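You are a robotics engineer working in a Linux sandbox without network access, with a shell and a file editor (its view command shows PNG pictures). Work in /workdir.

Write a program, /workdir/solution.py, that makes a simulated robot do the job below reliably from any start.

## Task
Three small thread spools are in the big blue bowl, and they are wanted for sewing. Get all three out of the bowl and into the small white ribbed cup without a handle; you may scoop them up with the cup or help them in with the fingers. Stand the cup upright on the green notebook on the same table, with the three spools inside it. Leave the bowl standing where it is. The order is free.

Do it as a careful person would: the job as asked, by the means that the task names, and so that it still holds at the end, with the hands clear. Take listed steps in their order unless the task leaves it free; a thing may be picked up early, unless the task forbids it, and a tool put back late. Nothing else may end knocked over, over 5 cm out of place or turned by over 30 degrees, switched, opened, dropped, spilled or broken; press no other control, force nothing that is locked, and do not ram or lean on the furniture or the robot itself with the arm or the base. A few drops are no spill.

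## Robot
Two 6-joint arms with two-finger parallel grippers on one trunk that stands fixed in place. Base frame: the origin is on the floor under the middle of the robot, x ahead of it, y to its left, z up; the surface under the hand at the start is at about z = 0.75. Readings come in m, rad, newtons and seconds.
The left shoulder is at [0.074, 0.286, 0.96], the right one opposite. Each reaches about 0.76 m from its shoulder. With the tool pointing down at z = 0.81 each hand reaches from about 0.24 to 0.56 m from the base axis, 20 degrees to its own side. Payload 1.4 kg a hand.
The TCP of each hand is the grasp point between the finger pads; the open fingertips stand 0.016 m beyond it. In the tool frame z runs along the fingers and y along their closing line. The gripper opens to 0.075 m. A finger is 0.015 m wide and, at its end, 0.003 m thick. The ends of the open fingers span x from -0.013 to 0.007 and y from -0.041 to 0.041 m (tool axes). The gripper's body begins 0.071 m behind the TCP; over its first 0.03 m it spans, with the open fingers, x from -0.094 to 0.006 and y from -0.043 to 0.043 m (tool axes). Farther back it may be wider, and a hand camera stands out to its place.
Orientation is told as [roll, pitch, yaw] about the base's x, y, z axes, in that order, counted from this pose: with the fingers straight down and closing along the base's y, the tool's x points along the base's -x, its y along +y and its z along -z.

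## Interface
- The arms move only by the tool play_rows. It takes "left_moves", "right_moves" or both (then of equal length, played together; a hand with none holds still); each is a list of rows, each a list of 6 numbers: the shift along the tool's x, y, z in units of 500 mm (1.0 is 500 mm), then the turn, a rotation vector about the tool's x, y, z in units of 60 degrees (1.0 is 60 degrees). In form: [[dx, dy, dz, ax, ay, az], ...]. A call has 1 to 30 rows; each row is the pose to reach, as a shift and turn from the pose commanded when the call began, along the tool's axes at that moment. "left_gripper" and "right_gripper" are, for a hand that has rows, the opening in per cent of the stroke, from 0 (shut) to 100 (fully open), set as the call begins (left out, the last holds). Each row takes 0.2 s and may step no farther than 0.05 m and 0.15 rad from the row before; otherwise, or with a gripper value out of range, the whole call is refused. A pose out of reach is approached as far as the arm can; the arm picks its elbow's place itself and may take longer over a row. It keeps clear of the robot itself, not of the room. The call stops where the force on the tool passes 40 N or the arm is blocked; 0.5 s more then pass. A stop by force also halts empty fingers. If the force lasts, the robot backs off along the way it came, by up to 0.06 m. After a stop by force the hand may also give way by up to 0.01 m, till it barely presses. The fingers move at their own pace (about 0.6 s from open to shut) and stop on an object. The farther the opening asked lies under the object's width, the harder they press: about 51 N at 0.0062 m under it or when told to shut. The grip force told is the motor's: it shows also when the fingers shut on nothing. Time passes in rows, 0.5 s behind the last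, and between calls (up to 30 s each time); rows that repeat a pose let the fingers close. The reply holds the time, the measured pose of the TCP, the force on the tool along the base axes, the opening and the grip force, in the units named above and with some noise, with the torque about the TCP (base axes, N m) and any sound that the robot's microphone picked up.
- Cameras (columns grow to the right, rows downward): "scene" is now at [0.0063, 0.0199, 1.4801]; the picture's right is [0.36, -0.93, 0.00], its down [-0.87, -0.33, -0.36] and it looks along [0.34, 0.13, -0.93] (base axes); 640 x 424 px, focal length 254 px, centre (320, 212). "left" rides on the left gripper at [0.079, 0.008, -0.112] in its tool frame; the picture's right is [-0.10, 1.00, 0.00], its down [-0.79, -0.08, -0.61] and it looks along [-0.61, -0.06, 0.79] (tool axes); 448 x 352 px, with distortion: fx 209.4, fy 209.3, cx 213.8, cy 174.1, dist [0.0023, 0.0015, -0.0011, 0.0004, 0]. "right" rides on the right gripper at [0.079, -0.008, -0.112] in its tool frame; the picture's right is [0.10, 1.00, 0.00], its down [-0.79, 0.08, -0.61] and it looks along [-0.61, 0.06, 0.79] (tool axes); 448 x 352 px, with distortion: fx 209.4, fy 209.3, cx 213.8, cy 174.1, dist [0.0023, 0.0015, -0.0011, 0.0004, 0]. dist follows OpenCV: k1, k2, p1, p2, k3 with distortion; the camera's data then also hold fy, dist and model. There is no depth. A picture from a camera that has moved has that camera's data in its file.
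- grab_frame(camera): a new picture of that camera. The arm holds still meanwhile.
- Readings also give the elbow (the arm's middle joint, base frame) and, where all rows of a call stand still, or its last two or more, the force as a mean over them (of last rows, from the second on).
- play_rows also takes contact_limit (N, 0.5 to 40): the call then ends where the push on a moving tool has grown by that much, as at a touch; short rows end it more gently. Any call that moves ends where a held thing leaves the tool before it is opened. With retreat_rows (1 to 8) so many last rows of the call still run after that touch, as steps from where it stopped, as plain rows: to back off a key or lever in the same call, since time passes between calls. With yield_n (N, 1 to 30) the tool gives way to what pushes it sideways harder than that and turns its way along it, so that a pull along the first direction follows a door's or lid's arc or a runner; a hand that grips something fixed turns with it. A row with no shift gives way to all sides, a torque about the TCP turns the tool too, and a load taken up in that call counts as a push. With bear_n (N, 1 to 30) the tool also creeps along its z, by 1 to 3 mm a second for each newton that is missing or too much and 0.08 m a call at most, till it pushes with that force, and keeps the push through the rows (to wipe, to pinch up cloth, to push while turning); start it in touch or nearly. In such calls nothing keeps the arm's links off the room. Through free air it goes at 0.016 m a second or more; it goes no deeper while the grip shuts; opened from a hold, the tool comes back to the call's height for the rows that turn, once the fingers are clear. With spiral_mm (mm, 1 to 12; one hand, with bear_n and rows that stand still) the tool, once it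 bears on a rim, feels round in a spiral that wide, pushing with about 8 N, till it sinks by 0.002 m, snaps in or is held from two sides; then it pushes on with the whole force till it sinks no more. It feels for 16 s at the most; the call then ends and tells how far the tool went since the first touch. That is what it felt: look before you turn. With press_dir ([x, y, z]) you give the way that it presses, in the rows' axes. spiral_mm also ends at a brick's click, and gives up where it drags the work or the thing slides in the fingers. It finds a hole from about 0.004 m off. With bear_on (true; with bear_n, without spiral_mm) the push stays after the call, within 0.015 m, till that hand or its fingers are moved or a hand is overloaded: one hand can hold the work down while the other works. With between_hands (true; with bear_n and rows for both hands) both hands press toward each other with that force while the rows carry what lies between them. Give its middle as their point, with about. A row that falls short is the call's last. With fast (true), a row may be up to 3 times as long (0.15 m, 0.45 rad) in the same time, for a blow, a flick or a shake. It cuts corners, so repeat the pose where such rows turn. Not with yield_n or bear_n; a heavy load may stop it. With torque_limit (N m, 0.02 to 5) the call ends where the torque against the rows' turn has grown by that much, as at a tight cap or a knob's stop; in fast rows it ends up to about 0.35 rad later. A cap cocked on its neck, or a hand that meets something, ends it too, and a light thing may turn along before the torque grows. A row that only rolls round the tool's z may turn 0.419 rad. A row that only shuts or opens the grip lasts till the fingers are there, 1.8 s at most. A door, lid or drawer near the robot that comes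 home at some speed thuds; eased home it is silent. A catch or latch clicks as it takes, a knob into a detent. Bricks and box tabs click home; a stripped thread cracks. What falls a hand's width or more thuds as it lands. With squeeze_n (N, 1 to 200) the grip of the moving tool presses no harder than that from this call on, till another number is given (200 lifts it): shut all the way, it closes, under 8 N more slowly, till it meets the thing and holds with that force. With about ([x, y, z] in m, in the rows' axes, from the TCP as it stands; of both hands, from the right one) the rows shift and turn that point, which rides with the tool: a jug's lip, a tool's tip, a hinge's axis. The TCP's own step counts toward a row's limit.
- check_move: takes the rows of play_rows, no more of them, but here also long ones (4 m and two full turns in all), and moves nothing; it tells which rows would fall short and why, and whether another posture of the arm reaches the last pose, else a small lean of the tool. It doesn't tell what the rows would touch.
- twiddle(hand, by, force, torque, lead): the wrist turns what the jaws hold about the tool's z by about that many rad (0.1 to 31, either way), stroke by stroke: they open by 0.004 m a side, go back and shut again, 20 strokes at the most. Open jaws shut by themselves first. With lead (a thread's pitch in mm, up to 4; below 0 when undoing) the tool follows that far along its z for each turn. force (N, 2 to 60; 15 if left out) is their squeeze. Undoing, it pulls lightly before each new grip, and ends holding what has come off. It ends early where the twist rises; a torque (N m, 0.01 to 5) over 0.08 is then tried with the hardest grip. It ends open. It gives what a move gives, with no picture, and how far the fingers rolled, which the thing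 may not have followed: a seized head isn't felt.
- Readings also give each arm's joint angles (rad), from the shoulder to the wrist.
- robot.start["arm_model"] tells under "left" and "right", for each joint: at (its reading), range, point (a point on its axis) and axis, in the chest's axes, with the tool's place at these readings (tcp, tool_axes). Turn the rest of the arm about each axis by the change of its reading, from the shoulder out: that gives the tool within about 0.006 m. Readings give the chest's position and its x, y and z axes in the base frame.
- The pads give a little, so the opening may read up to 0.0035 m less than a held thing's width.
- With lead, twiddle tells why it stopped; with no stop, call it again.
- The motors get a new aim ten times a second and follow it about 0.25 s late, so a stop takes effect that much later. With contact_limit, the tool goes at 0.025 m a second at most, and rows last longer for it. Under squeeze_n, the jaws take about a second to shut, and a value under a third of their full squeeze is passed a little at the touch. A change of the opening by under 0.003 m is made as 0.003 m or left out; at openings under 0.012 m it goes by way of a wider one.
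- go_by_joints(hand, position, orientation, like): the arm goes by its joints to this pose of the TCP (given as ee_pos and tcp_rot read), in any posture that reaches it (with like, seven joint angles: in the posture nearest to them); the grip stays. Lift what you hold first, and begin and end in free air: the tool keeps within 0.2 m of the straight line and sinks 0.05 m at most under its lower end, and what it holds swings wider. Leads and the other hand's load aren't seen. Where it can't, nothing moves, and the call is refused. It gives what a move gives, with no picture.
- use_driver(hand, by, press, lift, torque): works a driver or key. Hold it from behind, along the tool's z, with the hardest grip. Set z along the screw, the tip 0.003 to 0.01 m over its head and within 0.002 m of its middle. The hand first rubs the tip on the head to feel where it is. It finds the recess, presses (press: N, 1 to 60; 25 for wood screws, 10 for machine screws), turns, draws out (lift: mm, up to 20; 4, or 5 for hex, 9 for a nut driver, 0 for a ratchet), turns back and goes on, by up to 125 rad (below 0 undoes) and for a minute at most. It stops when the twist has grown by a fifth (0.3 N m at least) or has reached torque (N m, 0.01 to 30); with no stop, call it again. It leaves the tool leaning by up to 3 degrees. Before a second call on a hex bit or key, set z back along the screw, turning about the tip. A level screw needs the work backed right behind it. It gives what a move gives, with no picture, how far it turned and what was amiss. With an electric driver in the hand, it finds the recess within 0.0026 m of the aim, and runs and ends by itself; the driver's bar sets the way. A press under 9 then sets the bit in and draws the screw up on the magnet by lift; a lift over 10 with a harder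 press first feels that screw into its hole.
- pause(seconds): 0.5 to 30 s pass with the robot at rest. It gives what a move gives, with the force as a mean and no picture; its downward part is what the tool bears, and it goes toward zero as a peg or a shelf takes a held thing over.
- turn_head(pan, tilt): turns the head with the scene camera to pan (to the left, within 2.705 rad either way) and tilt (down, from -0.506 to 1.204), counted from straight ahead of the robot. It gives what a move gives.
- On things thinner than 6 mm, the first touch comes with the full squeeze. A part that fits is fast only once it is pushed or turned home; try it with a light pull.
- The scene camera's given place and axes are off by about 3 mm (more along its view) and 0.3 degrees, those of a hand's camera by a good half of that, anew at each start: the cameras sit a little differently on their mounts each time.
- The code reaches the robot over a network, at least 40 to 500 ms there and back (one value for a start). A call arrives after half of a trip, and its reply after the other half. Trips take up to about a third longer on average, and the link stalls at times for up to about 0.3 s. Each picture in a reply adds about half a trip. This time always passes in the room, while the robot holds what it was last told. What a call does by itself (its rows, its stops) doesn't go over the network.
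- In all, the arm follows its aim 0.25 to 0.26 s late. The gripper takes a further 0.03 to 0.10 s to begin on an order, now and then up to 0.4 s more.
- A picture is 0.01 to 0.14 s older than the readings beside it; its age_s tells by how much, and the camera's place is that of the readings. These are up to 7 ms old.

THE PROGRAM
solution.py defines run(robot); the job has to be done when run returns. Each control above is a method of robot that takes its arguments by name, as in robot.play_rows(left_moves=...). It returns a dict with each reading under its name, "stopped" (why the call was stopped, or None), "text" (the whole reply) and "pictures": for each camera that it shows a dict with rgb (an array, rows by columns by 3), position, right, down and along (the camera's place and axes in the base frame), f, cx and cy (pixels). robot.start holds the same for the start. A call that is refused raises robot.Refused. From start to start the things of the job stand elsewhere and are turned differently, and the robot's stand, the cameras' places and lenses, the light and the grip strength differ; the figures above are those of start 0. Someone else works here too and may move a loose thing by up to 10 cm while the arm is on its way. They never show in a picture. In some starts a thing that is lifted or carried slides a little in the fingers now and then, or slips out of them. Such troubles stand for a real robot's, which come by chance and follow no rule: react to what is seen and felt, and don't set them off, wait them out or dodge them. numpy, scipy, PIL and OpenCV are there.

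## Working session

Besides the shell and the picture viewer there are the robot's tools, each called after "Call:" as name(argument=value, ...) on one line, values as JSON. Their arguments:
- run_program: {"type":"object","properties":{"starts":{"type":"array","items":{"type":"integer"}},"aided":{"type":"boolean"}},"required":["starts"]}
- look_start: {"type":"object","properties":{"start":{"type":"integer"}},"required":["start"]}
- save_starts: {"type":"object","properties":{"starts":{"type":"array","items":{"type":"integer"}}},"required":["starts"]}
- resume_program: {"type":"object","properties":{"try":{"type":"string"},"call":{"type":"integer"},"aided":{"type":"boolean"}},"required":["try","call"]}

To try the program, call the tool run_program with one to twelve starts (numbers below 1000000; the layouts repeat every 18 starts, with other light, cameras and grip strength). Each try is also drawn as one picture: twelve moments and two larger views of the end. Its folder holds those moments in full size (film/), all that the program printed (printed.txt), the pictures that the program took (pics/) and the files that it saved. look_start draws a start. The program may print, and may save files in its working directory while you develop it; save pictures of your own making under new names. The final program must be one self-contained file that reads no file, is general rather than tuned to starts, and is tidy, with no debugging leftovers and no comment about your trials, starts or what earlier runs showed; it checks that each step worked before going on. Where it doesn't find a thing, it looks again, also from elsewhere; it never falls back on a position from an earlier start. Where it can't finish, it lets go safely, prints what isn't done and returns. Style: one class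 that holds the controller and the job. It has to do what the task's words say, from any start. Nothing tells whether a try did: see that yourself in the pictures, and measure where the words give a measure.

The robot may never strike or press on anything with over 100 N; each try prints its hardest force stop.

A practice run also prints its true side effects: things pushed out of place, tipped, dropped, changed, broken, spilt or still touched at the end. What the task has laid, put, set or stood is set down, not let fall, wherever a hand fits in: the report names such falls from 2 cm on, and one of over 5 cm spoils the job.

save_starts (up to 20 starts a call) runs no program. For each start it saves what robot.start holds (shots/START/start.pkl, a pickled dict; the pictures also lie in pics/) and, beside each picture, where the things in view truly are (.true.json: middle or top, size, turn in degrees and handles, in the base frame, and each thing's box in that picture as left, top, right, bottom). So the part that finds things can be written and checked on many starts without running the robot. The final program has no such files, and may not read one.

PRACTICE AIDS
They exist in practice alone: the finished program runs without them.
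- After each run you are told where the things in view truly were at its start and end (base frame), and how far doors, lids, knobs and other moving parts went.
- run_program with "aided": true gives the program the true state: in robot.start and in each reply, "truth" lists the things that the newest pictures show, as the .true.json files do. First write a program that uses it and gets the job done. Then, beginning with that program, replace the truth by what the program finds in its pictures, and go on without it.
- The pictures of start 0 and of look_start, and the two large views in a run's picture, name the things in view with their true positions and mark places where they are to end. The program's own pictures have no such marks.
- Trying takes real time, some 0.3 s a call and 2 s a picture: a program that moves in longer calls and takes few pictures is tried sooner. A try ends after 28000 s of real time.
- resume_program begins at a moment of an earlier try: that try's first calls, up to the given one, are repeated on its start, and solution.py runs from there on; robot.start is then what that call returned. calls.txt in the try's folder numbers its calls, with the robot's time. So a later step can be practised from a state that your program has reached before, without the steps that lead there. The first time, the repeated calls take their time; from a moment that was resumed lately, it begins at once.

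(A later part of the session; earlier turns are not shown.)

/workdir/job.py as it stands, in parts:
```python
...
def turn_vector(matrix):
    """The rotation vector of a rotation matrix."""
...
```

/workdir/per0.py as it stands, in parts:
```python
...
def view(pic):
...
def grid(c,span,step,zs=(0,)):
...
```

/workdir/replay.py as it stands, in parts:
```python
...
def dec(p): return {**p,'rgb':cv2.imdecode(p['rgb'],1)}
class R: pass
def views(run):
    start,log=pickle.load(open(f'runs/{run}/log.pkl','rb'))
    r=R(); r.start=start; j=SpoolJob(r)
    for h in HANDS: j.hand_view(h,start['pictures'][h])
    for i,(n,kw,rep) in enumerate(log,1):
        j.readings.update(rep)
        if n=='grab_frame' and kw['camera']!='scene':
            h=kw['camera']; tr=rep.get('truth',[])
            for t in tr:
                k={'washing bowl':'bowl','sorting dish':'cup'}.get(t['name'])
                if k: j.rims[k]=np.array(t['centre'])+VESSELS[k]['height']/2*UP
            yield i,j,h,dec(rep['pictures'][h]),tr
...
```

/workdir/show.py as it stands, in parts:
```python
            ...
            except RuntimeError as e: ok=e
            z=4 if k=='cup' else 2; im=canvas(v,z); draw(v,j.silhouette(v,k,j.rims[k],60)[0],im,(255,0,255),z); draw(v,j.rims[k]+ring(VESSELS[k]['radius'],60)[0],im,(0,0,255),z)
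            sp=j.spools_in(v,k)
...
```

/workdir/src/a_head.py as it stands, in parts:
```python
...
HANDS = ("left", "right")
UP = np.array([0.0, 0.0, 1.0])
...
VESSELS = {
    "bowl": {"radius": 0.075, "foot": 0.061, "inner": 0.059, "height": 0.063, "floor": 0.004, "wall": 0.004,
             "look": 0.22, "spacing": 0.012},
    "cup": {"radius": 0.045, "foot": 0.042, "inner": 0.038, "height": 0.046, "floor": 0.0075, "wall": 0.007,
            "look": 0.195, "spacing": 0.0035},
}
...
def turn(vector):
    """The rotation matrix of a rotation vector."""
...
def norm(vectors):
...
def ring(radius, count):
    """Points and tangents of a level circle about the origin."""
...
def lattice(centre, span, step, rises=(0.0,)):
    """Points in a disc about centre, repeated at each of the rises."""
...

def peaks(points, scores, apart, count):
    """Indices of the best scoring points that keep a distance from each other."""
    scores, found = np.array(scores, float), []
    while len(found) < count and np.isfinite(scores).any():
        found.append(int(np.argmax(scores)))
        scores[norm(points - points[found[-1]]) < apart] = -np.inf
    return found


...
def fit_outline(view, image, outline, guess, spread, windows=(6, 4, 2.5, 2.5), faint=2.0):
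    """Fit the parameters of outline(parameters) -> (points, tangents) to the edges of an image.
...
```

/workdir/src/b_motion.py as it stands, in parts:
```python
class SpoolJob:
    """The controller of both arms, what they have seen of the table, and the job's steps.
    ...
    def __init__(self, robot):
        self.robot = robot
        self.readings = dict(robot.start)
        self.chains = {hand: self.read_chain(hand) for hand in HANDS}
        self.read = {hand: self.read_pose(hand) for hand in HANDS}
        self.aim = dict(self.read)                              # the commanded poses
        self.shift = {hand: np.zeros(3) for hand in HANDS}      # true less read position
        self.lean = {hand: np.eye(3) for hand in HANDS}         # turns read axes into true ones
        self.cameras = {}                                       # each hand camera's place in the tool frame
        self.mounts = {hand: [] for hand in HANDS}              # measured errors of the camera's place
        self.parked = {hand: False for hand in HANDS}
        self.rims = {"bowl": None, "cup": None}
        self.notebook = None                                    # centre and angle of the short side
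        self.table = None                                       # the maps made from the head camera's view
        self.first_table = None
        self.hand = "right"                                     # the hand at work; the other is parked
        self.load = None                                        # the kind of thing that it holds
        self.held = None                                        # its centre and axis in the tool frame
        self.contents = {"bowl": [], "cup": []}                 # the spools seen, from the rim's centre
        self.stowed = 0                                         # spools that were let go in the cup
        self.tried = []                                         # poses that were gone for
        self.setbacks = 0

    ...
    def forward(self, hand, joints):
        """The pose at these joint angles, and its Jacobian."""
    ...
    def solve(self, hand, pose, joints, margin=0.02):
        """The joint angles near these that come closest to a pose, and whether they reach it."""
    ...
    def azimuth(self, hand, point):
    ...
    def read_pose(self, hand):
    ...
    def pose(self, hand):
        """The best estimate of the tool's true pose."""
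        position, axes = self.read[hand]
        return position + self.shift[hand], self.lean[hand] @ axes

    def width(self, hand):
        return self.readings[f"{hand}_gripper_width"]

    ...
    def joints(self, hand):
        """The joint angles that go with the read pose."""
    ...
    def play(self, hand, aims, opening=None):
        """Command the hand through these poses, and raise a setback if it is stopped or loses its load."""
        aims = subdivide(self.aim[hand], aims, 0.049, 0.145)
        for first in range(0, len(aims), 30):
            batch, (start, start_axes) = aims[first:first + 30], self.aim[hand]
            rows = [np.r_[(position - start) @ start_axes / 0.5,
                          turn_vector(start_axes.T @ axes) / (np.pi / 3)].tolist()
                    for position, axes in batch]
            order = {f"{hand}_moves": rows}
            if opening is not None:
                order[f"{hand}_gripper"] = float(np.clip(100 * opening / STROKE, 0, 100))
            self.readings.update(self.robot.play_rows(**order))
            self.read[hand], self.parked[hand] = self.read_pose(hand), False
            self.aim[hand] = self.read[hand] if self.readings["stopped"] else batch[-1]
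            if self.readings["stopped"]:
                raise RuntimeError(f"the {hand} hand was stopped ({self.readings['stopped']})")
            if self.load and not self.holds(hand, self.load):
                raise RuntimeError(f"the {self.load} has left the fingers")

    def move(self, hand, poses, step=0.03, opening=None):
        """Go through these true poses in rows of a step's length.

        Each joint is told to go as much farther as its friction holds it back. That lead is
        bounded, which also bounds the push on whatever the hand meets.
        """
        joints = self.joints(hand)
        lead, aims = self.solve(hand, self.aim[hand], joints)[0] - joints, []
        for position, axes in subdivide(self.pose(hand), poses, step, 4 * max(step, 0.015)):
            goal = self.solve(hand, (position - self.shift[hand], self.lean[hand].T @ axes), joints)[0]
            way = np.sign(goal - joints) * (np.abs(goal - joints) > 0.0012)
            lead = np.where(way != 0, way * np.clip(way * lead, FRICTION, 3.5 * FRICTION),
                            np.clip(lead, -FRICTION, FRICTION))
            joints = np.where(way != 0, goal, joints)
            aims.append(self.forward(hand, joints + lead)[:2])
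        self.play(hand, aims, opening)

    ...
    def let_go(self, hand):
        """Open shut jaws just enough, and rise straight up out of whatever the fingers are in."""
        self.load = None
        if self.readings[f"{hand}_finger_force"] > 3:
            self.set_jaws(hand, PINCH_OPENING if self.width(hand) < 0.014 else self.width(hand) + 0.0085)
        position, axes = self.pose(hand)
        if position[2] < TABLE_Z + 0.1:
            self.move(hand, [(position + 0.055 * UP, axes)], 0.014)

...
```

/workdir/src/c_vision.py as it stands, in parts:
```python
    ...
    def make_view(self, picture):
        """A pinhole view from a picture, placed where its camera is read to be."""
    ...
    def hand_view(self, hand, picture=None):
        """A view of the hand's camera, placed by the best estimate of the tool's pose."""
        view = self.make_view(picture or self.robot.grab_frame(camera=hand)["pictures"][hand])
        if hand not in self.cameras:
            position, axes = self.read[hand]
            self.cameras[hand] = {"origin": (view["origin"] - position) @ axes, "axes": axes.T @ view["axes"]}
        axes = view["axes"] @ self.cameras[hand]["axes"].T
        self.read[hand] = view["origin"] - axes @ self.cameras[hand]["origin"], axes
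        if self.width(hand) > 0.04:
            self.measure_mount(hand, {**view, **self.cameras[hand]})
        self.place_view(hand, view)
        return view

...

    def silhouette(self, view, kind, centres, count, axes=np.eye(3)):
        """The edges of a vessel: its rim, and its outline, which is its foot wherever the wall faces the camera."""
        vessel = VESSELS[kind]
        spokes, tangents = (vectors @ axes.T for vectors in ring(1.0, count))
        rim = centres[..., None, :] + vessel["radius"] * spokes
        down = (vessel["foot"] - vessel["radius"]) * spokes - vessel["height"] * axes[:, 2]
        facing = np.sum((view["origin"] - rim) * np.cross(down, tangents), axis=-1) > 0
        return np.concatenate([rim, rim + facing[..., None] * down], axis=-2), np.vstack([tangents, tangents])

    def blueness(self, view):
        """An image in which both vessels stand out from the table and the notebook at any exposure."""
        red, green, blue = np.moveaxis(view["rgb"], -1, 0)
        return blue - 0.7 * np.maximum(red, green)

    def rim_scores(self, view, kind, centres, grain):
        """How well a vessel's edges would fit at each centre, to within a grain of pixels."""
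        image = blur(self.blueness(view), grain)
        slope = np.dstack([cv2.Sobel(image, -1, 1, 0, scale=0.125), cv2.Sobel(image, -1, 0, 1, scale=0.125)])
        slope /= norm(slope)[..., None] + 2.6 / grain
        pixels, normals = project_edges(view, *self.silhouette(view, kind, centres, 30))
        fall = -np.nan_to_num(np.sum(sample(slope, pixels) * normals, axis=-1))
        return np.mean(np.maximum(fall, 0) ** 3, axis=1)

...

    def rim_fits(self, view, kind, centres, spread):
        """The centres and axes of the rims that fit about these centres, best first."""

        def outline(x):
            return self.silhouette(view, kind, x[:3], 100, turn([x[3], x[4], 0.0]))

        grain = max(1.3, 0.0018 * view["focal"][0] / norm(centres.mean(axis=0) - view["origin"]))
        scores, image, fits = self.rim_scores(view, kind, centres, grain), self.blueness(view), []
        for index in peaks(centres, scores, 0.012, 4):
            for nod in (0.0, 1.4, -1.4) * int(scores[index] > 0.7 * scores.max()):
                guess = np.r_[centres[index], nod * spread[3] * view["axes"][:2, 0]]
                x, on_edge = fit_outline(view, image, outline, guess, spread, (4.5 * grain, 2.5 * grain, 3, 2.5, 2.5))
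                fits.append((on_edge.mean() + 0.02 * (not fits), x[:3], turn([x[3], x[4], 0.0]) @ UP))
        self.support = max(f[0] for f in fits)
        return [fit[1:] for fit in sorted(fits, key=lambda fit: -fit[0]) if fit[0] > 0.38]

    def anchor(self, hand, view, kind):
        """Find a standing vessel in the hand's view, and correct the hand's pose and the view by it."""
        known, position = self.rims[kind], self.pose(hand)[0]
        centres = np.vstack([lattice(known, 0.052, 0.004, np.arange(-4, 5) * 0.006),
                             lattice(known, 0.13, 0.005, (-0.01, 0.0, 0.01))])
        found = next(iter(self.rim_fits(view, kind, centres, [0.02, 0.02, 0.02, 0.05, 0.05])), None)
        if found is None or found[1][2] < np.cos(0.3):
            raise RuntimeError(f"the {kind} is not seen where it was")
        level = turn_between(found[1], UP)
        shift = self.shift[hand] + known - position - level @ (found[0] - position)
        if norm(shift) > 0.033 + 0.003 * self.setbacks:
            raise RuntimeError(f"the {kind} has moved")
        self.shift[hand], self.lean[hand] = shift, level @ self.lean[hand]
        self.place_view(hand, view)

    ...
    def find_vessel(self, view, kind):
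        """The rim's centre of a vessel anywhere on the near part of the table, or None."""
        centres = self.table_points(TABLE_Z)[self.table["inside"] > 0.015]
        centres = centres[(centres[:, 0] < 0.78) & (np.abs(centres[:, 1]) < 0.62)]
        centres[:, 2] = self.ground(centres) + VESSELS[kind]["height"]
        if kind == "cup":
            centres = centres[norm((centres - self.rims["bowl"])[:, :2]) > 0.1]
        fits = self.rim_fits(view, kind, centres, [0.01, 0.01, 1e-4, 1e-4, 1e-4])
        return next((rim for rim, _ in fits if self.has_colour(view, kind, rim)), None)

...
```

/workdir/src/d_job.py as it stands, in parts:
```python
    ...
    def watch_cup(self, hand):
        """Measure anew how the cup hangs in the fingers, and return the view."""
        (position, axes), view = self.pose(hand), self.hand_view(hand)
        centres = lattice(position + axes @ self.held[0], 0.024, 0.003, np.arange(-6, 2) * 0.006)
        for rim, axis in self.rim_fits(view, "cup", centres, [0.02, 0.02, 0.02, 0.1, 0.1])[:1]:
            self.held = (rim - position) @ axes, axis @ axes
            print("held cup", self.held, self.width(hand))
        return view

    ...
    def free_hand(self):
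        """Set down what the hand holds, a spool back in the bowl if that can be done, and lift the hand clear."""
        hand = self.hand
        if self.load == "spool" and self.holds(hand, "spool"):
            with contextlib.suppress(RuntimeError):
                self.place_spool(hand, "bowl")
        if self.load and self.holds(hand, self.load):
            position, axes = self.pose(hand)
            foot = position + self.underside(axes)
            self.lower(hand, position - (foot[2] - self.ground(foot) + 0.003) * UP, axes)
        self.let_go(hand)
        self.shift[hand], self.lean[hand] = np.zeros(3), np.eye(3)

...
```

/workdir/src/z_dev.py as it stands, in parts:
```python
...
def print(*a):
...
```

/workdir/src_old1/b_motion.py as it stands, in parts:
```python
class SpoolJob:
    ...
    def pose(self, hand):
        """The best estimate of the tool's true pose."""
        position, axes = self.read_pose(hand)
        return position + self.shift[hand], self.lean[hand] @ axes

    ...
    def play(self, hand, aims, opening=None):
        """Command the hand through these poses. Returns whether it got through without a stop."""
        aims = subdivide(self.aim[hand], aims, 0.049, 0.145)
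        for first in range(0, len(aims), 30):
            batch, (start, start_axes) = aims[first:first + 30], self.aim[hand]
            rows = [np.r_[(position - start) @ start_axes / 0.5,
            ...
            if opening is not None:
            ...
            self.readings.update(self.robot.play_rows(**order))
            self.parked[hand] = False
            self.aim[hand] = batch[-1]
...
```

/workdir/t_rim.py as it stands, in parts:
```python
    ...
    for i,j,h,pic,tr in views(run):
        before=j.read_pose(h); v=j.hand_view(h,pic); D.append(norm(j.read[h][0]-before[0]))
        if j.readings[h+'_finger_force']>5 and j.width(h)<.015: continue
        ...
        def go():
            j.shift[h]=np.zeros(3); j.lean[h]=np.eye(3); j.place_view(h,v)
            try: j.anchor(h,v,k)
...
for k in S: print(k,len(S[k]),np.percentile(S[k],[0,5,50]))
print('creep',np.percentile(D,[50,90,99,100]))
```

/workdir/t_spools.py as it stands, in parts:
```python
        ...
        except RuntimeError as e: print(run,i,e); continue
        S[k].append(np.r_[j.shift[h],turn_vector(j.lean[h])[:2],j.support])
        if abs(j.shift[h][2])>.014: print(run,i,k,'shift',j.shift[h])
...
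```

View /tmp/m.png

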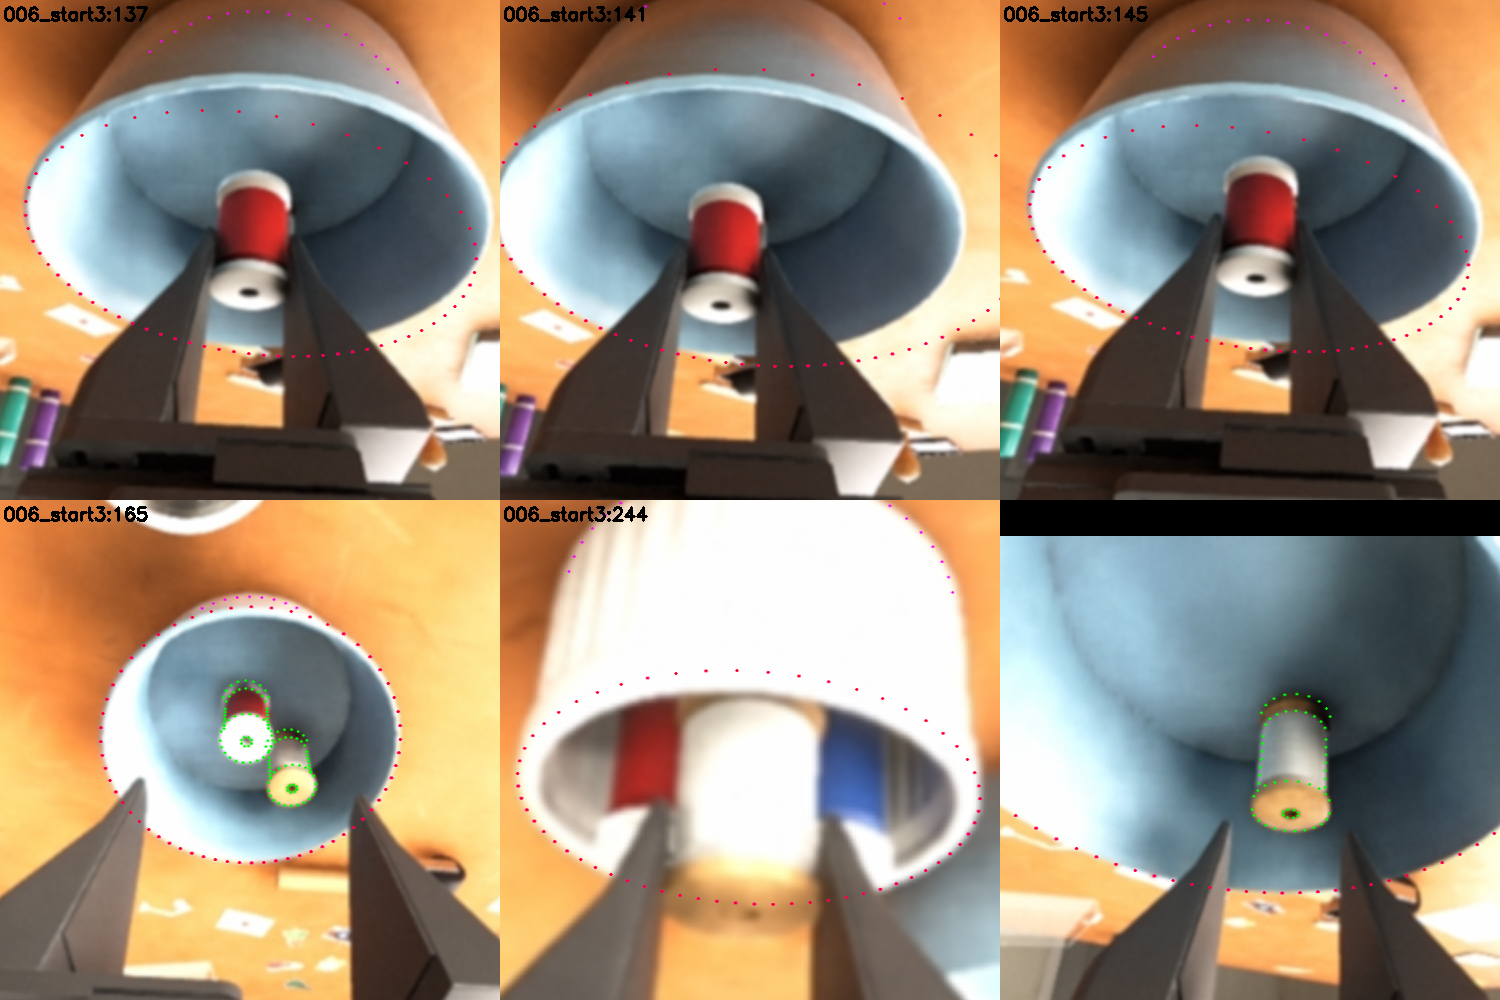

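```bash
cd /workdir && python - <<'EOF'
p='src/c_vision.py'; s=open(p).read()
s=s.replace('''            position, axes = self.read[hand]
''','''            position, axes = self.read_pose(hand)
''').replace('''        axes = view["axes"] @ self.cameras[hand]["axes"].T
        self.read[hand] = view["origin"] - axes @ self.cameras[hand]["origin"], axes
''','')
a=s.index('    def silhouette(self'); b=s.index('    def blueness(self')
s=s[:a]+'''    def silhouette(self, view, kind, rims, count):
        """The edges of vessels: the rim, and the outline, which is the foot wherever the wall faces the camera.

        Each of the rims is its centre, followed by its small turns about the base's x and y.
        """
        vessel, turns = VESSELS[kind], np.concatenate([rims[..., 3:], 0 * rims[..., :1]], axis=-1)
        frames = Rotation.from_rotvec(-turns).as_matrix()
        spokes, tangents = (vectors @ frames for vectors in ring(1.0, count))
        rim = rims[..., None, :3] + vessel["radius"] * spokes
        down = (vessel["foot"] - vessel["radius"]) * spokes - vessel["height"] * frames[..., 2:, :]
        facing = np.sum((view["origin"] - rim) * np.cross(down, tangents), axis=-1) > 0
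        return np.concatenate([rim, rim + facing[..., None] * down], -2), np.concatenate([tangents, tangents], -2)

'''+s[b:]
s=s.replace("def rim_scores(self, view, kind, centres, grain):","def rim_scores(self, view, kind, rims, grain):").replace("would fit at each centre,","would fit at each of the rims,").replace("self.silhouette(view, kind, centres, 30)","self.silhouette(view, kind, rims, 24)")
a=s.index('    def rim_fits(self'); b=s.index('        if found is None or found[1][2] < np.cos(0.3)')
s=s[:a]+'''    def rim_fits(self, view, kind, rims, spread):
        """The centres and axes of the vessels that fit near these rims, best first."""
        grain = max(1.3, 0.0018 * view["focal"][0] / norm(rims[:, :3].mean(axis=0) - view["origin"]))
        scores, image, fits = self.rim_scores(view, kind, rims, grain), self.blueness(view), []
        for index in peaks(rims * [1, 1, 1, 0.15, 0.15], scores, 0.012, 8):
            if scores[index] > 0.65 * scores.max():
                x, on_edge = fit_outline(view, image, lambda x: self.silhouette(view, kind, x, 100), rims[index],
                                         spread, (4 * grain, 2.5 * grain, 3, 2.5, 2.5))
                fits.append((on_edge.mean() + 0.02 * (not fits), x[:3], turn([x[3], x[4], 0.0]) @ UP))
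        self.support = max(f[0] for f in fits)
        return [fit[1:] for fit in sorted(fits, key=lambda fit: -fit[0]) if fit[0] > 0.38]

    def anchor(self, hand, view, kind):
        """Find a standing vessel in the hand's view, and correct the hand's pose and the view by it."""
        known, position = self.rims[kind], self.pose(hand)[0]
        rims = np.vstack([tilted(lattice(known, 0.036, 0.004, np.arange(-3, 4) * 0.006), (-0.07, 0.0, 0.07)),
                          tilted(lattice(known, 0.13, 0.005, (-0.01, 0.0, 0.01)))])
        found = next(iter(self.rim_fits(view, kind, rims, [0.02, 0.02, 0.02, 0.05, 0.05])), None)
'''+s[b:]
s=s.replace("self.rim_fits(view, kind, centres, [0.01,","self.rim_fits(view, kind, tilted(centres), [0.01,")
open(p,'w').write(s)
p='src/a_head.py'; s=open(p).read()
s=s.replace('''def peaks(points''','''def tilted(centres, angles=(0.0,)):
    """Rows of each centre followed by each pair of the angles."""
    pairs = np.array(list(itertools.product(angles, angles)))
    return np.hstack([np.repeat(centres, len(pairs), axis=0), np.tile(pairs, (len(centres), 1))])


def peaks(points''')
open(p,'w').write(s)
p='src/d_job.py'; s=open(p).read()
s=s.replace('''        centres = lattice(position + axes @ self.held[0], 0.024, 0.003, np.arange(-6, 2) * 0.006)
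        for rim, axis in self.rim_fits(view, "cup", centres, [0.02''','''        centres = lattice(position + axes @ self.held[0], 0.02, 0.004, np.arange(-7, 2) * 0.005)
        for rim, axis in self.rim_fits(view, "cup", tilted(centres, np.arange(-2, 3) * 0.12), [0.02''')
open(p,'w').write(s)
p='src/b_motion.py'; s=open(p).read()
s=s.replace('''        self.read = {hand: self.read_pose(hand) for hand in HANDS}
        self.aim = dict(self.read)                              # the commanded poses
''','''        self.aim = {hand: self.read_pose(hand) for hand in HANDS}   # the commanded poses
''').replace("self.read[hand], self.parked[hand] = self.read_pose(hand), False","self.parked[hand] = False").replace("self.read[hand]","self.read_pose(hand)")
open(p,'w').write(s)
s=open('t_rim.py').read().replace("; D.append(norm(j.read[h][0]-before[0]))","").replace("print('creep',np.percentile(D,[50,90,99,100]))","")
open('t_rim.py','w').write(s)
s=open('show.py').read().replace("j.silhouette(v,k,j.rims[k],60)","j.silhouette(v,k,np.r_[j.rims[k],0,0],60)")
open('show.py','w').write(s)
EOF
./build.sh; time (python t_rim.py 006_start{3,4} 005_start{0,5} > /tmp/a.txt & python t_rim.py 006_start{2,6} 005_start{1,3} > /tmp/b.txt; wait); cat /tmp/a.txt /tmp/b.txt
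```

```text
006_start3 165 bowl the bowl has moved 0.8 [0. 0. 0.]
bowl 67 [0.62   0.6445 0.775 ]
cup 97 [0.61  0.759 0.895]
bowl 44 [0.61   0.6715 0.785 ]
cup 91 [0.63   0.6875 0.855 ]
real	1m34.859s
user	2m41.173s
sys	0m12.199s
```

```bash
cd /workdir && python - <<'EOF'
p='src/b_motion.py'; s=open(p).read()
s=s.replace('''        return position + self.shift[hand], self.lean[hand] @ axes
''','''        return position + self.shift[hand], self.lean_at(hand, position) @ axes

    def lean_at(self, hand, position):
        """The turn from the tool's read axes to its true ones, which goes round with the arm."""
        return turn(turn(self.azimuth(hand, position) * UP) @ self.lean[hand])
''')
s=s.replace("self.lean[hand].T @ axes), joints)","self.lean_at(hand, position).T @ axes), joints)")
s=s.replace("self.lean = {hand: np.eye(3) for hand in HANDS}         # turns read axes into true ones","self.lean = {hand: np.zeros(3) for hand in HANDS}       # true less read turn, with the arm straight ahead")
open(p,'w').write(s)
p='src/c_vision.py'; s=open(p).read()
s=s.replace("        self.shift[hand], self.lean[hand] = shift, level @ self.lean[hand]\n","""        self.shift[hand] = shift
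        self.lean[hand] = turn_vector(level @ self.lean_at(hand, position)) @ turn(self.azimuth(hand, position) * UP)
""")
open(p,'w').write(s)
p='src/d_job.py'; s=open(p).read()
s=s.replace("np.zeros(3), np.eye(3)","np.zeros(3), np.zeros(3)")
open(p,'w').write(s)
EOF
sed -i 's/j.lean\[h\]=np.eye(3)/j.lean[h]=np.zeros(3)/; s/turn_vector(j.lean\[h\])/j.lean[h]/' show.py t_rim.py t_spools.py; ./build.sh
cat > res.py <<'EOF'
"""residuals of settling, from the notes"""
import sys,re,numpy as np
np.set_printoptions(precision=1,suppress=True)
for run in sys.argv[1:]:
    H=[];L=[]
    for l in open(f'runs/{run}/notes.txt'):
        v=[np.array(x.split(),float) for x in re.findall(r'\[([-\d. e]+)\]',l)[1:]] if ' home ' in l or '] left ' in l else None
        if ' home ' in l: H.append(v[-1])
        elif v: L.append(v[-1])
    H=1000*np.array(H);L=1000*np.array(L); f=lambda A:(np.percentile(np.hypot(A[:,0],A[:,1]),[50,90,100]),np.percentile(abs(A[:,2]),[50,90,100]))
    print(run,len(H),'settle xy,z',*f(H),' lower xy,z',*f(L))
EOF
python res.py 006_start{2,3,4,6}; python - <<'EOF'
import sys; sys.path.insert(0,'/workdir')
from replay import *
start,log=pickle.load(open('/workdir/runs/006_start3/log.pkl','rb')); r=R(); r.start=start; j=SpoolJob(r)
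# commanded vs measured joints through the run (right hand)
h='right'; aim=j.read_pose(h); q=None
for i,(n,kw,rep) in enumerate(log,1):
    if n!='play_rows' or h+'_moves' not in kw: continue
    row=np.array(kw[h+'_moves'][-1]); aim=(aim[0]+aim[1]@row[:3]*.5, aim[1]@turn(row[3:]*np.pi/3))
    j.readings.update(rep); m=j.joints(h); c=j.solve(h,aim,m)[0]
    if 126<=i<=153: print(i,len(kw[h+'_moves']),'moved',np.round(1000*(m-q)).astype(int),'lead',np.round(1000*(c-m),1))
    q=m
EOF
```

```text
006_start2 26 settle xy,z [1.7 2.9 6.8] [1.6 3.6 7.9]  lower xy,z [1.3 2.7 5.3] [1.2 2.5 4.5]
006_start3 34 settle xy,z [1.5 3.1 4.3] [0.9 2.5 4.2]  lower xy,z [1.1 2.3 2.6] [1.4 2.  4.8]
006_start4 39 settle xy,z [1.  2.3 3.4] [0.8 1.7 2.5]  lower xy,z [1.3 3.3 4.3] [1.2 4.1 5.5]
006_start6 25 settle xy,z [1.2 3.1 5.5] [1.  2.5 3.5]  lower xy,z [1.9 3.6 4.4] [2.7 5.8 7.7]
126 6 moved [ -16  515 -810  198  161  436] lead [-3.3 11.2 -5.3  8.2  4.9  6.6]
128 3 moved [ -13    4  119 -122   -7   -7] lead [ -6.3 -16.7   6.8 -10.3 -12.6  -7.4]
129 1 moved [  3 -12  16 -14 -14  -2] lead [ -4.6 -15.4   1.8  -1.6  -8.8  -5.7]
131 1 moved [-1 -9 11 -8  7  4] lead [  0.5 -13.3  -3.1  -1.    2.9   2.8]
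132 1 moved [  3   8 -25  20  -2   2] lead [ 1.9  8.5  0.7 -4.7 -2.9  3.3]
133 1 moved [  0  -1  18 -17  -1  -4] lead [  3.5 -10.5   2.9  -3.8  -3.8   3.8]
134 2 moved [  0   9  38 -54   2   7] lead [-2.3 17.2 -0.1  0.8 -2.8  0.9]
135 2 moved [ -3  20  27 -42  -3  -6] lead [ 0.3 17.5 -4.5  0.7 -2.6 -5.3]
136 1 moved [  3   5 -17  17   1   0] lead [ 1.7  9.4 -6.9 -0.8 -1.9  2.3]
138 1 moved [  5   0  21 -18  14   7] lead [  5.5 -13.8  -1.   -2.1   5.1   1.1]
139 1 moved [ 0 -9  5  3 -5 -2] lead [  6.  -12.7  -3.1  10.1   2.5   1.4]
140 1 moved [  4   0 -12  -2  13   2] lead [ 1.8 -6.3 -9.4 -4.1 -3.1 -1.9]
142 1 moved [ 0 -1 11 12 -6 -2] lead [ 3.7 -5.3 -5.2  3.4 -2.1  0.4]
143 1 moved [  0  -2  -3 -17   2   1] lead [  4.   -3.2 -18.2   4.4  -3.4  -1.2]
144 1 moved [ 0  2  0 20 -2 -1] lead [ 3.8 15.3 -2.6  0.4 -2.5 -0.4]
146 1 moved [ -1   6 -15  -7  -3   2] lead [-2.6 13.2 -7.5 -9.8 -4.6 -0.1]
147 1 moved [ 0 -1 -1 -1  1 -1] lead [ -0.5  -6.9   8.6 -13.9  -7.4   0.9]
148 1 moved [ 1  1 14 -9 -3  1] lead [ 0.5 -7.3  6.6 -9.5 -7.5  1.3]
150 1 moved [ -3  -2 -17  18   0  -1] lead [ -1.3  -3.3 -14.5   8.3  -1.6   0.4]
151 1 moved [-1  2 -2 -3 -2  0] lead [ 2.1 14.   2.9 -4.2 -1.2 -0.1]
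152 1 moved [ 3  2  7 -2 -1 -1] lead [ 2.9 11.5  2.4 -2.1 -0.6  1. ]
153 1 moved [ -2  20  15 -32   3   1] lead [-2.   9.7  6.6 -7.6 -4.1  1.5]
```

```bash
cd /workdir && cat > jl.py <<'EOF'
import sys
from replay import *
import matplotlib; matplotlib.use('Agg'); import matplotlib.pyplot as plt
runs=sys.argv[1:]; fig,ax=plt.subplots(len(runs),6,figsize=(18,2.7*len(runs)),squeeze=False)
for k,run in enumerate(runs):
    start,log=pickle.load(open(f'runs/{run}/log.pkl','rb')); r=R(); r.start=start; j=SpoolJob(r)
    h='right'; aim=j.read_pose(h); q=j.joints(h); c0=q; D=[]
    for i,(n,kw,rep) in enumerate(log,1):
        if n!='play_rows' or h+'_moves' not in kw: continue
        rows=np.array(kw[h+'_moves']); P=[(aim[0]+aim[1]@row[:3]*.5, aim[1]@turn(row[3:]*np.pi/3)) for row in rows[-2:]]; aim=P[-1]
        j.readings.update(rep); m=j.joints(h); c=j.solve(h,aim,m)[0]
        if rep['stopped']: aim=j.read_pose(h); c=m
        if len(rows)<=2: D.append(np.c_[m-q,c-m,c-c0,c-q,np.full(6,j.readings[h+'_finger_force']>5)])
        q=m; c0=c
    D=np.array(D)*1000
    for a in range(6):
        ax[k,a].scatter(D[:,a,3],D[:,a,0],s=9,c=D[:,a,4]>0,cmap='coolwarm'); ax[k,a].plot([-50,50],[-50,50],'k',lw=.5); ax[k,a].grid(); ax[k,a].set_xlim(-50,50); ax[k,a].set_ylim(-50,50); ax[k,a].set_title(f'{run} j{a}: moved vs (cmd - start)',fontsize=8)
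plt.tight_layout(); plt.savefig('/tmp/m.png',dpi=85)
EOF
python jl.py 006_start{2,3,4,6}
```

```text
Traceback (most recent call last):
  File "/workdir/jl.py", line 3, in <module>
    import matplotlib; matplotlib.use('Agg'); import matplotlib.pyplot as plt
    ^^^^^^^^^^^^^^^^^
ModuleNotFoundError: No module named 'matplotlib'
```

View /tmp/m.png

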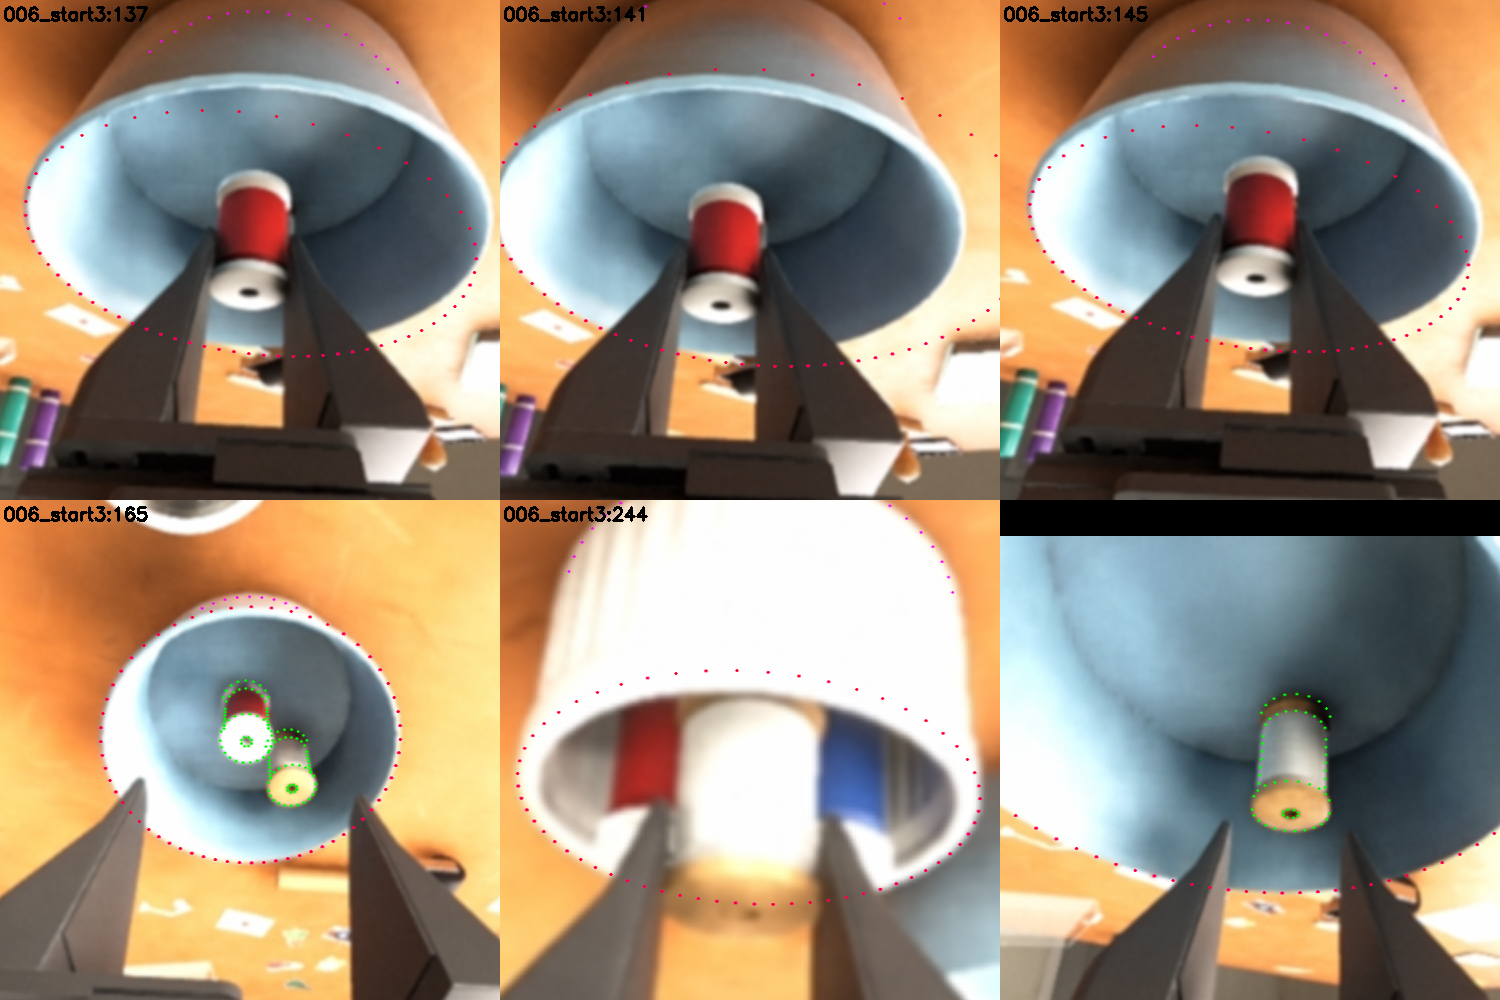

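```bash
cd /workdir && cat > jl.py <<'EOF'
import sys
from replay import *
tiles=[]
for k,run in enumerate(sys.argv[1:]):
    start,log=pickle.load(open(f'runs/{run}/log.pkl','rb')); r=R(); r.start=start; j=SpoolJob(r)
    h='right'; aim=j.read_pose(h); q=j.joints(h); c0=q; D=[]
    for i,(n,kw,rep) in enumerate(log,1):
        if n!='play_rows' or h+'_moves' not in kw: continue
        rows=np.array(kw[h+'_moves']); P=[(aim[0]+aim[1]@row[:3]*.5, aim[1]@turn(row[3:]*np.pi/3)) for row in rows[-2:]]; aim=P[-1]
        j.readings.update(rep); m=j.joints(h); c=j.solve(h,aim,m)[0]
        if rep['stopped']: aim=j.read_pose(h); c=m
        if len(rows)<=6 and h+'_gripper' not in kw: D.append(np.c_[m-q,c-m,c-c0,c-q,np.full(6,len(rows)/1000)])
        q=m; c0=c
    D=np.array(D)*1000; row=[]
    for a in range(6):
        im=np.full((260,260,3),255,np.uint8); P=lambda x,y:(int(130+2.5*x),int(130-2.5*y))
        for g in range(-50,51,10): cv2.line(im,P(g,-50),P(g,50),(225,)*3 if g else (0,0,0)); cv2.line(im,P(-50,g),P(50,g),(225,)*3 if g else (0,0,0))
        cv2.line(im,P(-50,-50),P(50,50),(150,150,150))
        for d in D[:,a]: cv2.circle(im,P(d[3],d[0]),2,(200,0,0) if d[4]<1.5 else (0,0,220),-1)
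        cv2.putText(im,f'{run} j{a}',(5,15),0,.45,(0,0,0)); row.append(im)
    tiles.append(np.hstack(row))
cv2.imwrite('/tmp/m.png',np.vstack(tiles))
EOF
python jl.py 006_start{2,3,4,6}
```

```text
(no output)
```

View /tmp/m.png

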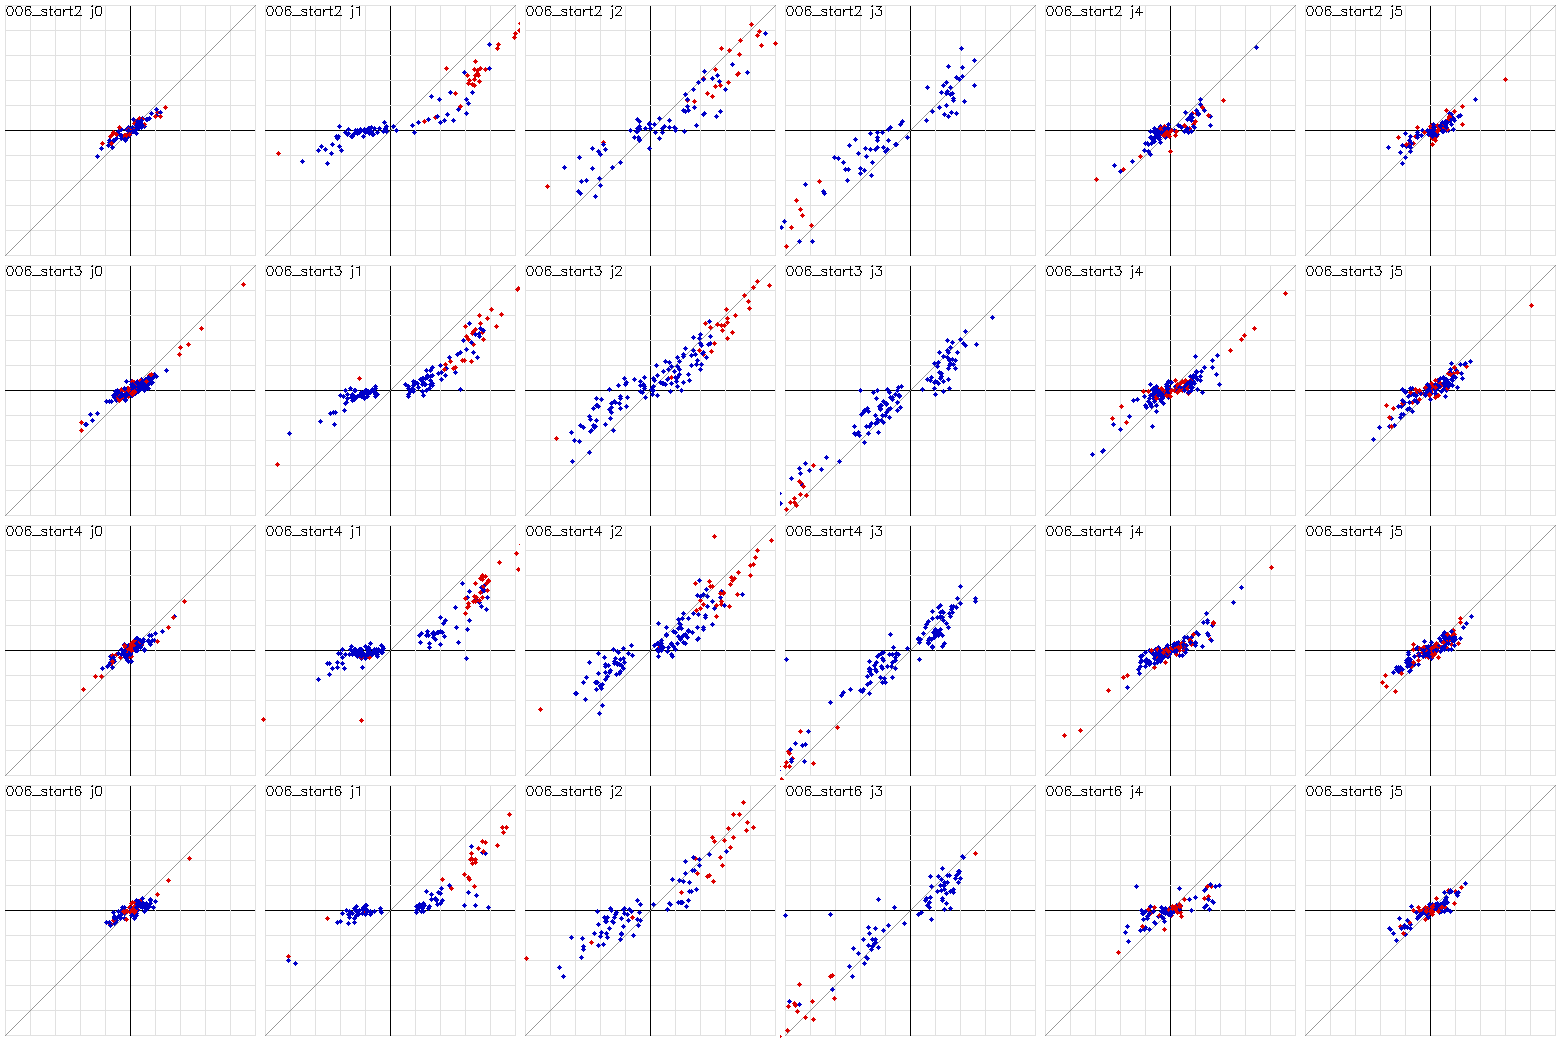

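```bash
cd /workdir && cat > /tmp/t.py <<'EOF'
import sys; sys.path.insert(0,'/workdir')
from replay import *
start,log=pickle.load(open('/workdir/runs/006_start3/log.pkl','rb')); r=R(); r.start=start; j=SpoolJob(r)
for hh in HANDS: j.hand_view(hh,start['pictures'][hh])
P=np.array([rep['left_ee_pos']+rep['left_tcp_rot']+rep['left_joint angles'] for n,kw,rep in log[10:200] if n=='play_rows']); print('parked sd',1000*P.std(0))
h='right'; aim=j.read_pose(h); q=None; real=j.chains[h]['real']
for i,(n,kw,rep) in enumerate(log,1):
    if n=='grab_frame' and kw['camera']==h and 126<=i<=153:
        v=j.make_view(dec(rep['pictures'][h])); A=v['axes']@j.cameras[h]['axes'].T; p=v['origin']-A@j.cameras[h]['origin']; print(i,'picture - reading',1000*(p-j.read_pose(h)[0]),1000*turn_vector(A@j.read_pose(h)[1].T))
    if n!='play_rows' or h+'_moves' not in kw: continue
    row=np.array(kw[h+'_moves'][-1]); aim=(aim[0]+aim[1]@row[:3]*.5, aim[1]@turn(row[3:]*np.pi/3))
    j.readings.update(rep); m=j.joints(h); c=j.solve(h,aim,m)[0]; raw=np.array(rep[h+'_joint angles'])[real]
    if 126<=i<=153: print(i,len(kw[h+'_moves']),'ik-raw',np.round(1000*(m-raw)).astype(int),'moved raw',np.round(1000*(raw-q)).astype(int),'lead',np.round(1000*(c-raw)).astype(int),'fk-read',np.round(1000*(j.forward(h,raw)[0]-j.read_pose(h)[0]),1))
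    q=raw
EOF
python /tmp/t.py
```

```text
parked sd [0.1007 0.2194 0.281  0.     1.787  0.8724 0.1966 2.155  0.     1.4949 1.2055 0.     0.9809]
126 6 ik-raw [ 0  1 -1  0  0  1] moved raw [ -16  515 -809  197  162  437] lead [-3 12 -6  9  5  8] fk-read [ 0.1 -0.1  0.1]
127 picture - reading [ 1.2832  0.4872 -0.357 ] [-0.7744  1.225  -0.9029]
128 3 ik-raw [-1  1 -3  1  0  0] moved raw [ -12    4  122 -123   -7   -6] lead [ -7 -16   3  -9 -12  -8] fk-read [-0.9  0.1 -0.5]
129 1 ik-raw [ 1  2 -2  1  0  1] moved raw [  1 -13  14 -14 -13  -3] lead [ -3 -14   0  -1  -9  -5] fk-read [ 0.3 -0.8  0.3]
130 picture - reading [ 1.4283 -0.8198 -1.0375] [-0.5717  1.3758 -0.9495]
131 1 ik-raw [1 0 1 0 0 2] moved raw [ 0 -8  8 -7  7  3] lead [  1 -13  -2  -1   3   5] fk-read [ 0.6 -0.1  0.6]
132 1 ik-raw [ 0  0 -2  1 -2  0] moved raw [  4   8 -22  19   0   4] lead [ 1  9 -1 -4 -5  3] fk-read [-0.2 -0.3 -0.4]
133 1 ik-raw [-1  0  1  0 -1  0] moved raw [  0  -1  15 -16  -2  -4] lead [  3 -10   4  -4  -5   4] fk-read [0.2 0.3 0.5]
134 2 ik-raw [ 1 -1  0  0  1  1] moved raw [ -2  10  39 -54   0   6] lead [-1 17  0  1 -2  2] fk-read [ 0.2 -0.6 -0.4]
135 2 ik-raw [ 1  1 -2  2  0  0] moved raw [ -2  18  28 -44  -2  -4] lead [ 1 19 -6  2 -3 -6] fk-read [ 0.2 -0.2  0.3]
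136 1 ik-raw [ 0  1  0  1 -1  0] moved raw [  4   5 -18  18   2   0] lead [ 1 11 -7  0 -3  2] fk-read [0.2 0.1 0.5]
137 picture - reading [ 1.0999  0.098  -0.1991] [-1.3182 -0.0499 -0.1458]
138 1 ik-raw [ 0  1 -1  1  0  0] moved raw [  5   0  21 -18  12   7] lead [  5 -13  -2  -1   5   1] fk-read [-0.   0.1  0.3]
139 1 ik-raw [ 0  1 -2  0 -1 -2] moved raw [ 0 -9  6  4 -4  0] lead [  6 -12  -5  10   2   0] fk-read [-0.4 -0.4 -0.2]
140 1 ik-raw [ 0 -1  0  0  2  0] moved raw [  4   2 -14  -2  11   0] lead [  2  -7 -10  -4  -2  -2] fk-read [-0.1  0.1 -0.4]
141 picture - reading [1.9704 0.7861 0.6017] [ 1.2478 -1.3513  0.8829]
142 1 ik-raw [ 0  1 -3  2  0  0] moved raw [ 0 -2 14 11 -4 -2] lead [ 3 -5 -8  5 -2  0] fk-read [-0.4 -0.2 -0.4]
143 1 ik-raw [ 0  1  0 -1  2  1] moved raw [  0  -2  -6 -14   0   0] lead [  4  -3 -18   3  -1   0] fk-read [-0.4  0.1  0.2]
144 1 ik-raw [0 0 0 0 0 0] moved raw [ 0  2  0 19  0  0] lead [ 4 16 -2  0 -3  0] fk-read [0.1 0.  0.3]
145 picture - reading [ 0.933   0.1173 -0.1756] [-1.7712  1.5614 -0.4347]
146 1 ik-raw [1 2 0 1 0 0] moved raw [ -2   5 -14  -9  -3   2] lead [-2 15 -8 -8 -5  0] fk-read [ 0.6 -0.   0.9]
147 1 ik-raw [ 1  1 -1  1  0 -1] moved raw [0 0 0 0 0 0] lead [  0  -6   8 -13  -7   0] fk-read [ 0.2 -0.3  0.2]
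148 1 ik-raw [ 0  0 -1  2  0  0] moved raw [  2   2  14 -10  -2   0] lead [ 0 -7  6 -8 -8  1] fk-read [0.2 0.2 0.1]
149 picture - reading [ 1.1911  0.0365 -0.6298] [-1.2328 -0.1745 -0.7585]
150 1 ik-raw [-1  0  2 -1  0  0] moved raw [ -2  -2 -19  21   0   0] lead [ -2  -4 -13   7  -2   0] fk-read [-0.2  0.5  0.3]
151 1 ik-raw [ 1  0  0  2  0 -1] moved raw [-2  2  0 -6 -2  0] lead [ 3 14  3 -2 -1 -1] fk-read [ 0.4 -0.   0.1]
152 1 ik-raw [-1 -1  2 -2  0  0] moved raw [ 4  3  5  2  0 -2] lead [ 2 11  4 -5 -1  1] fk-read [-0.3  0.3  0.1]
153 1 ik-raw [ 1 -1  1  0  1  1] moved raw [ -4  20  16 -35   2   0] lead [-1  9  8 -8 -3  3] fk-read [ 0.4 -0.2 -0.1]
```

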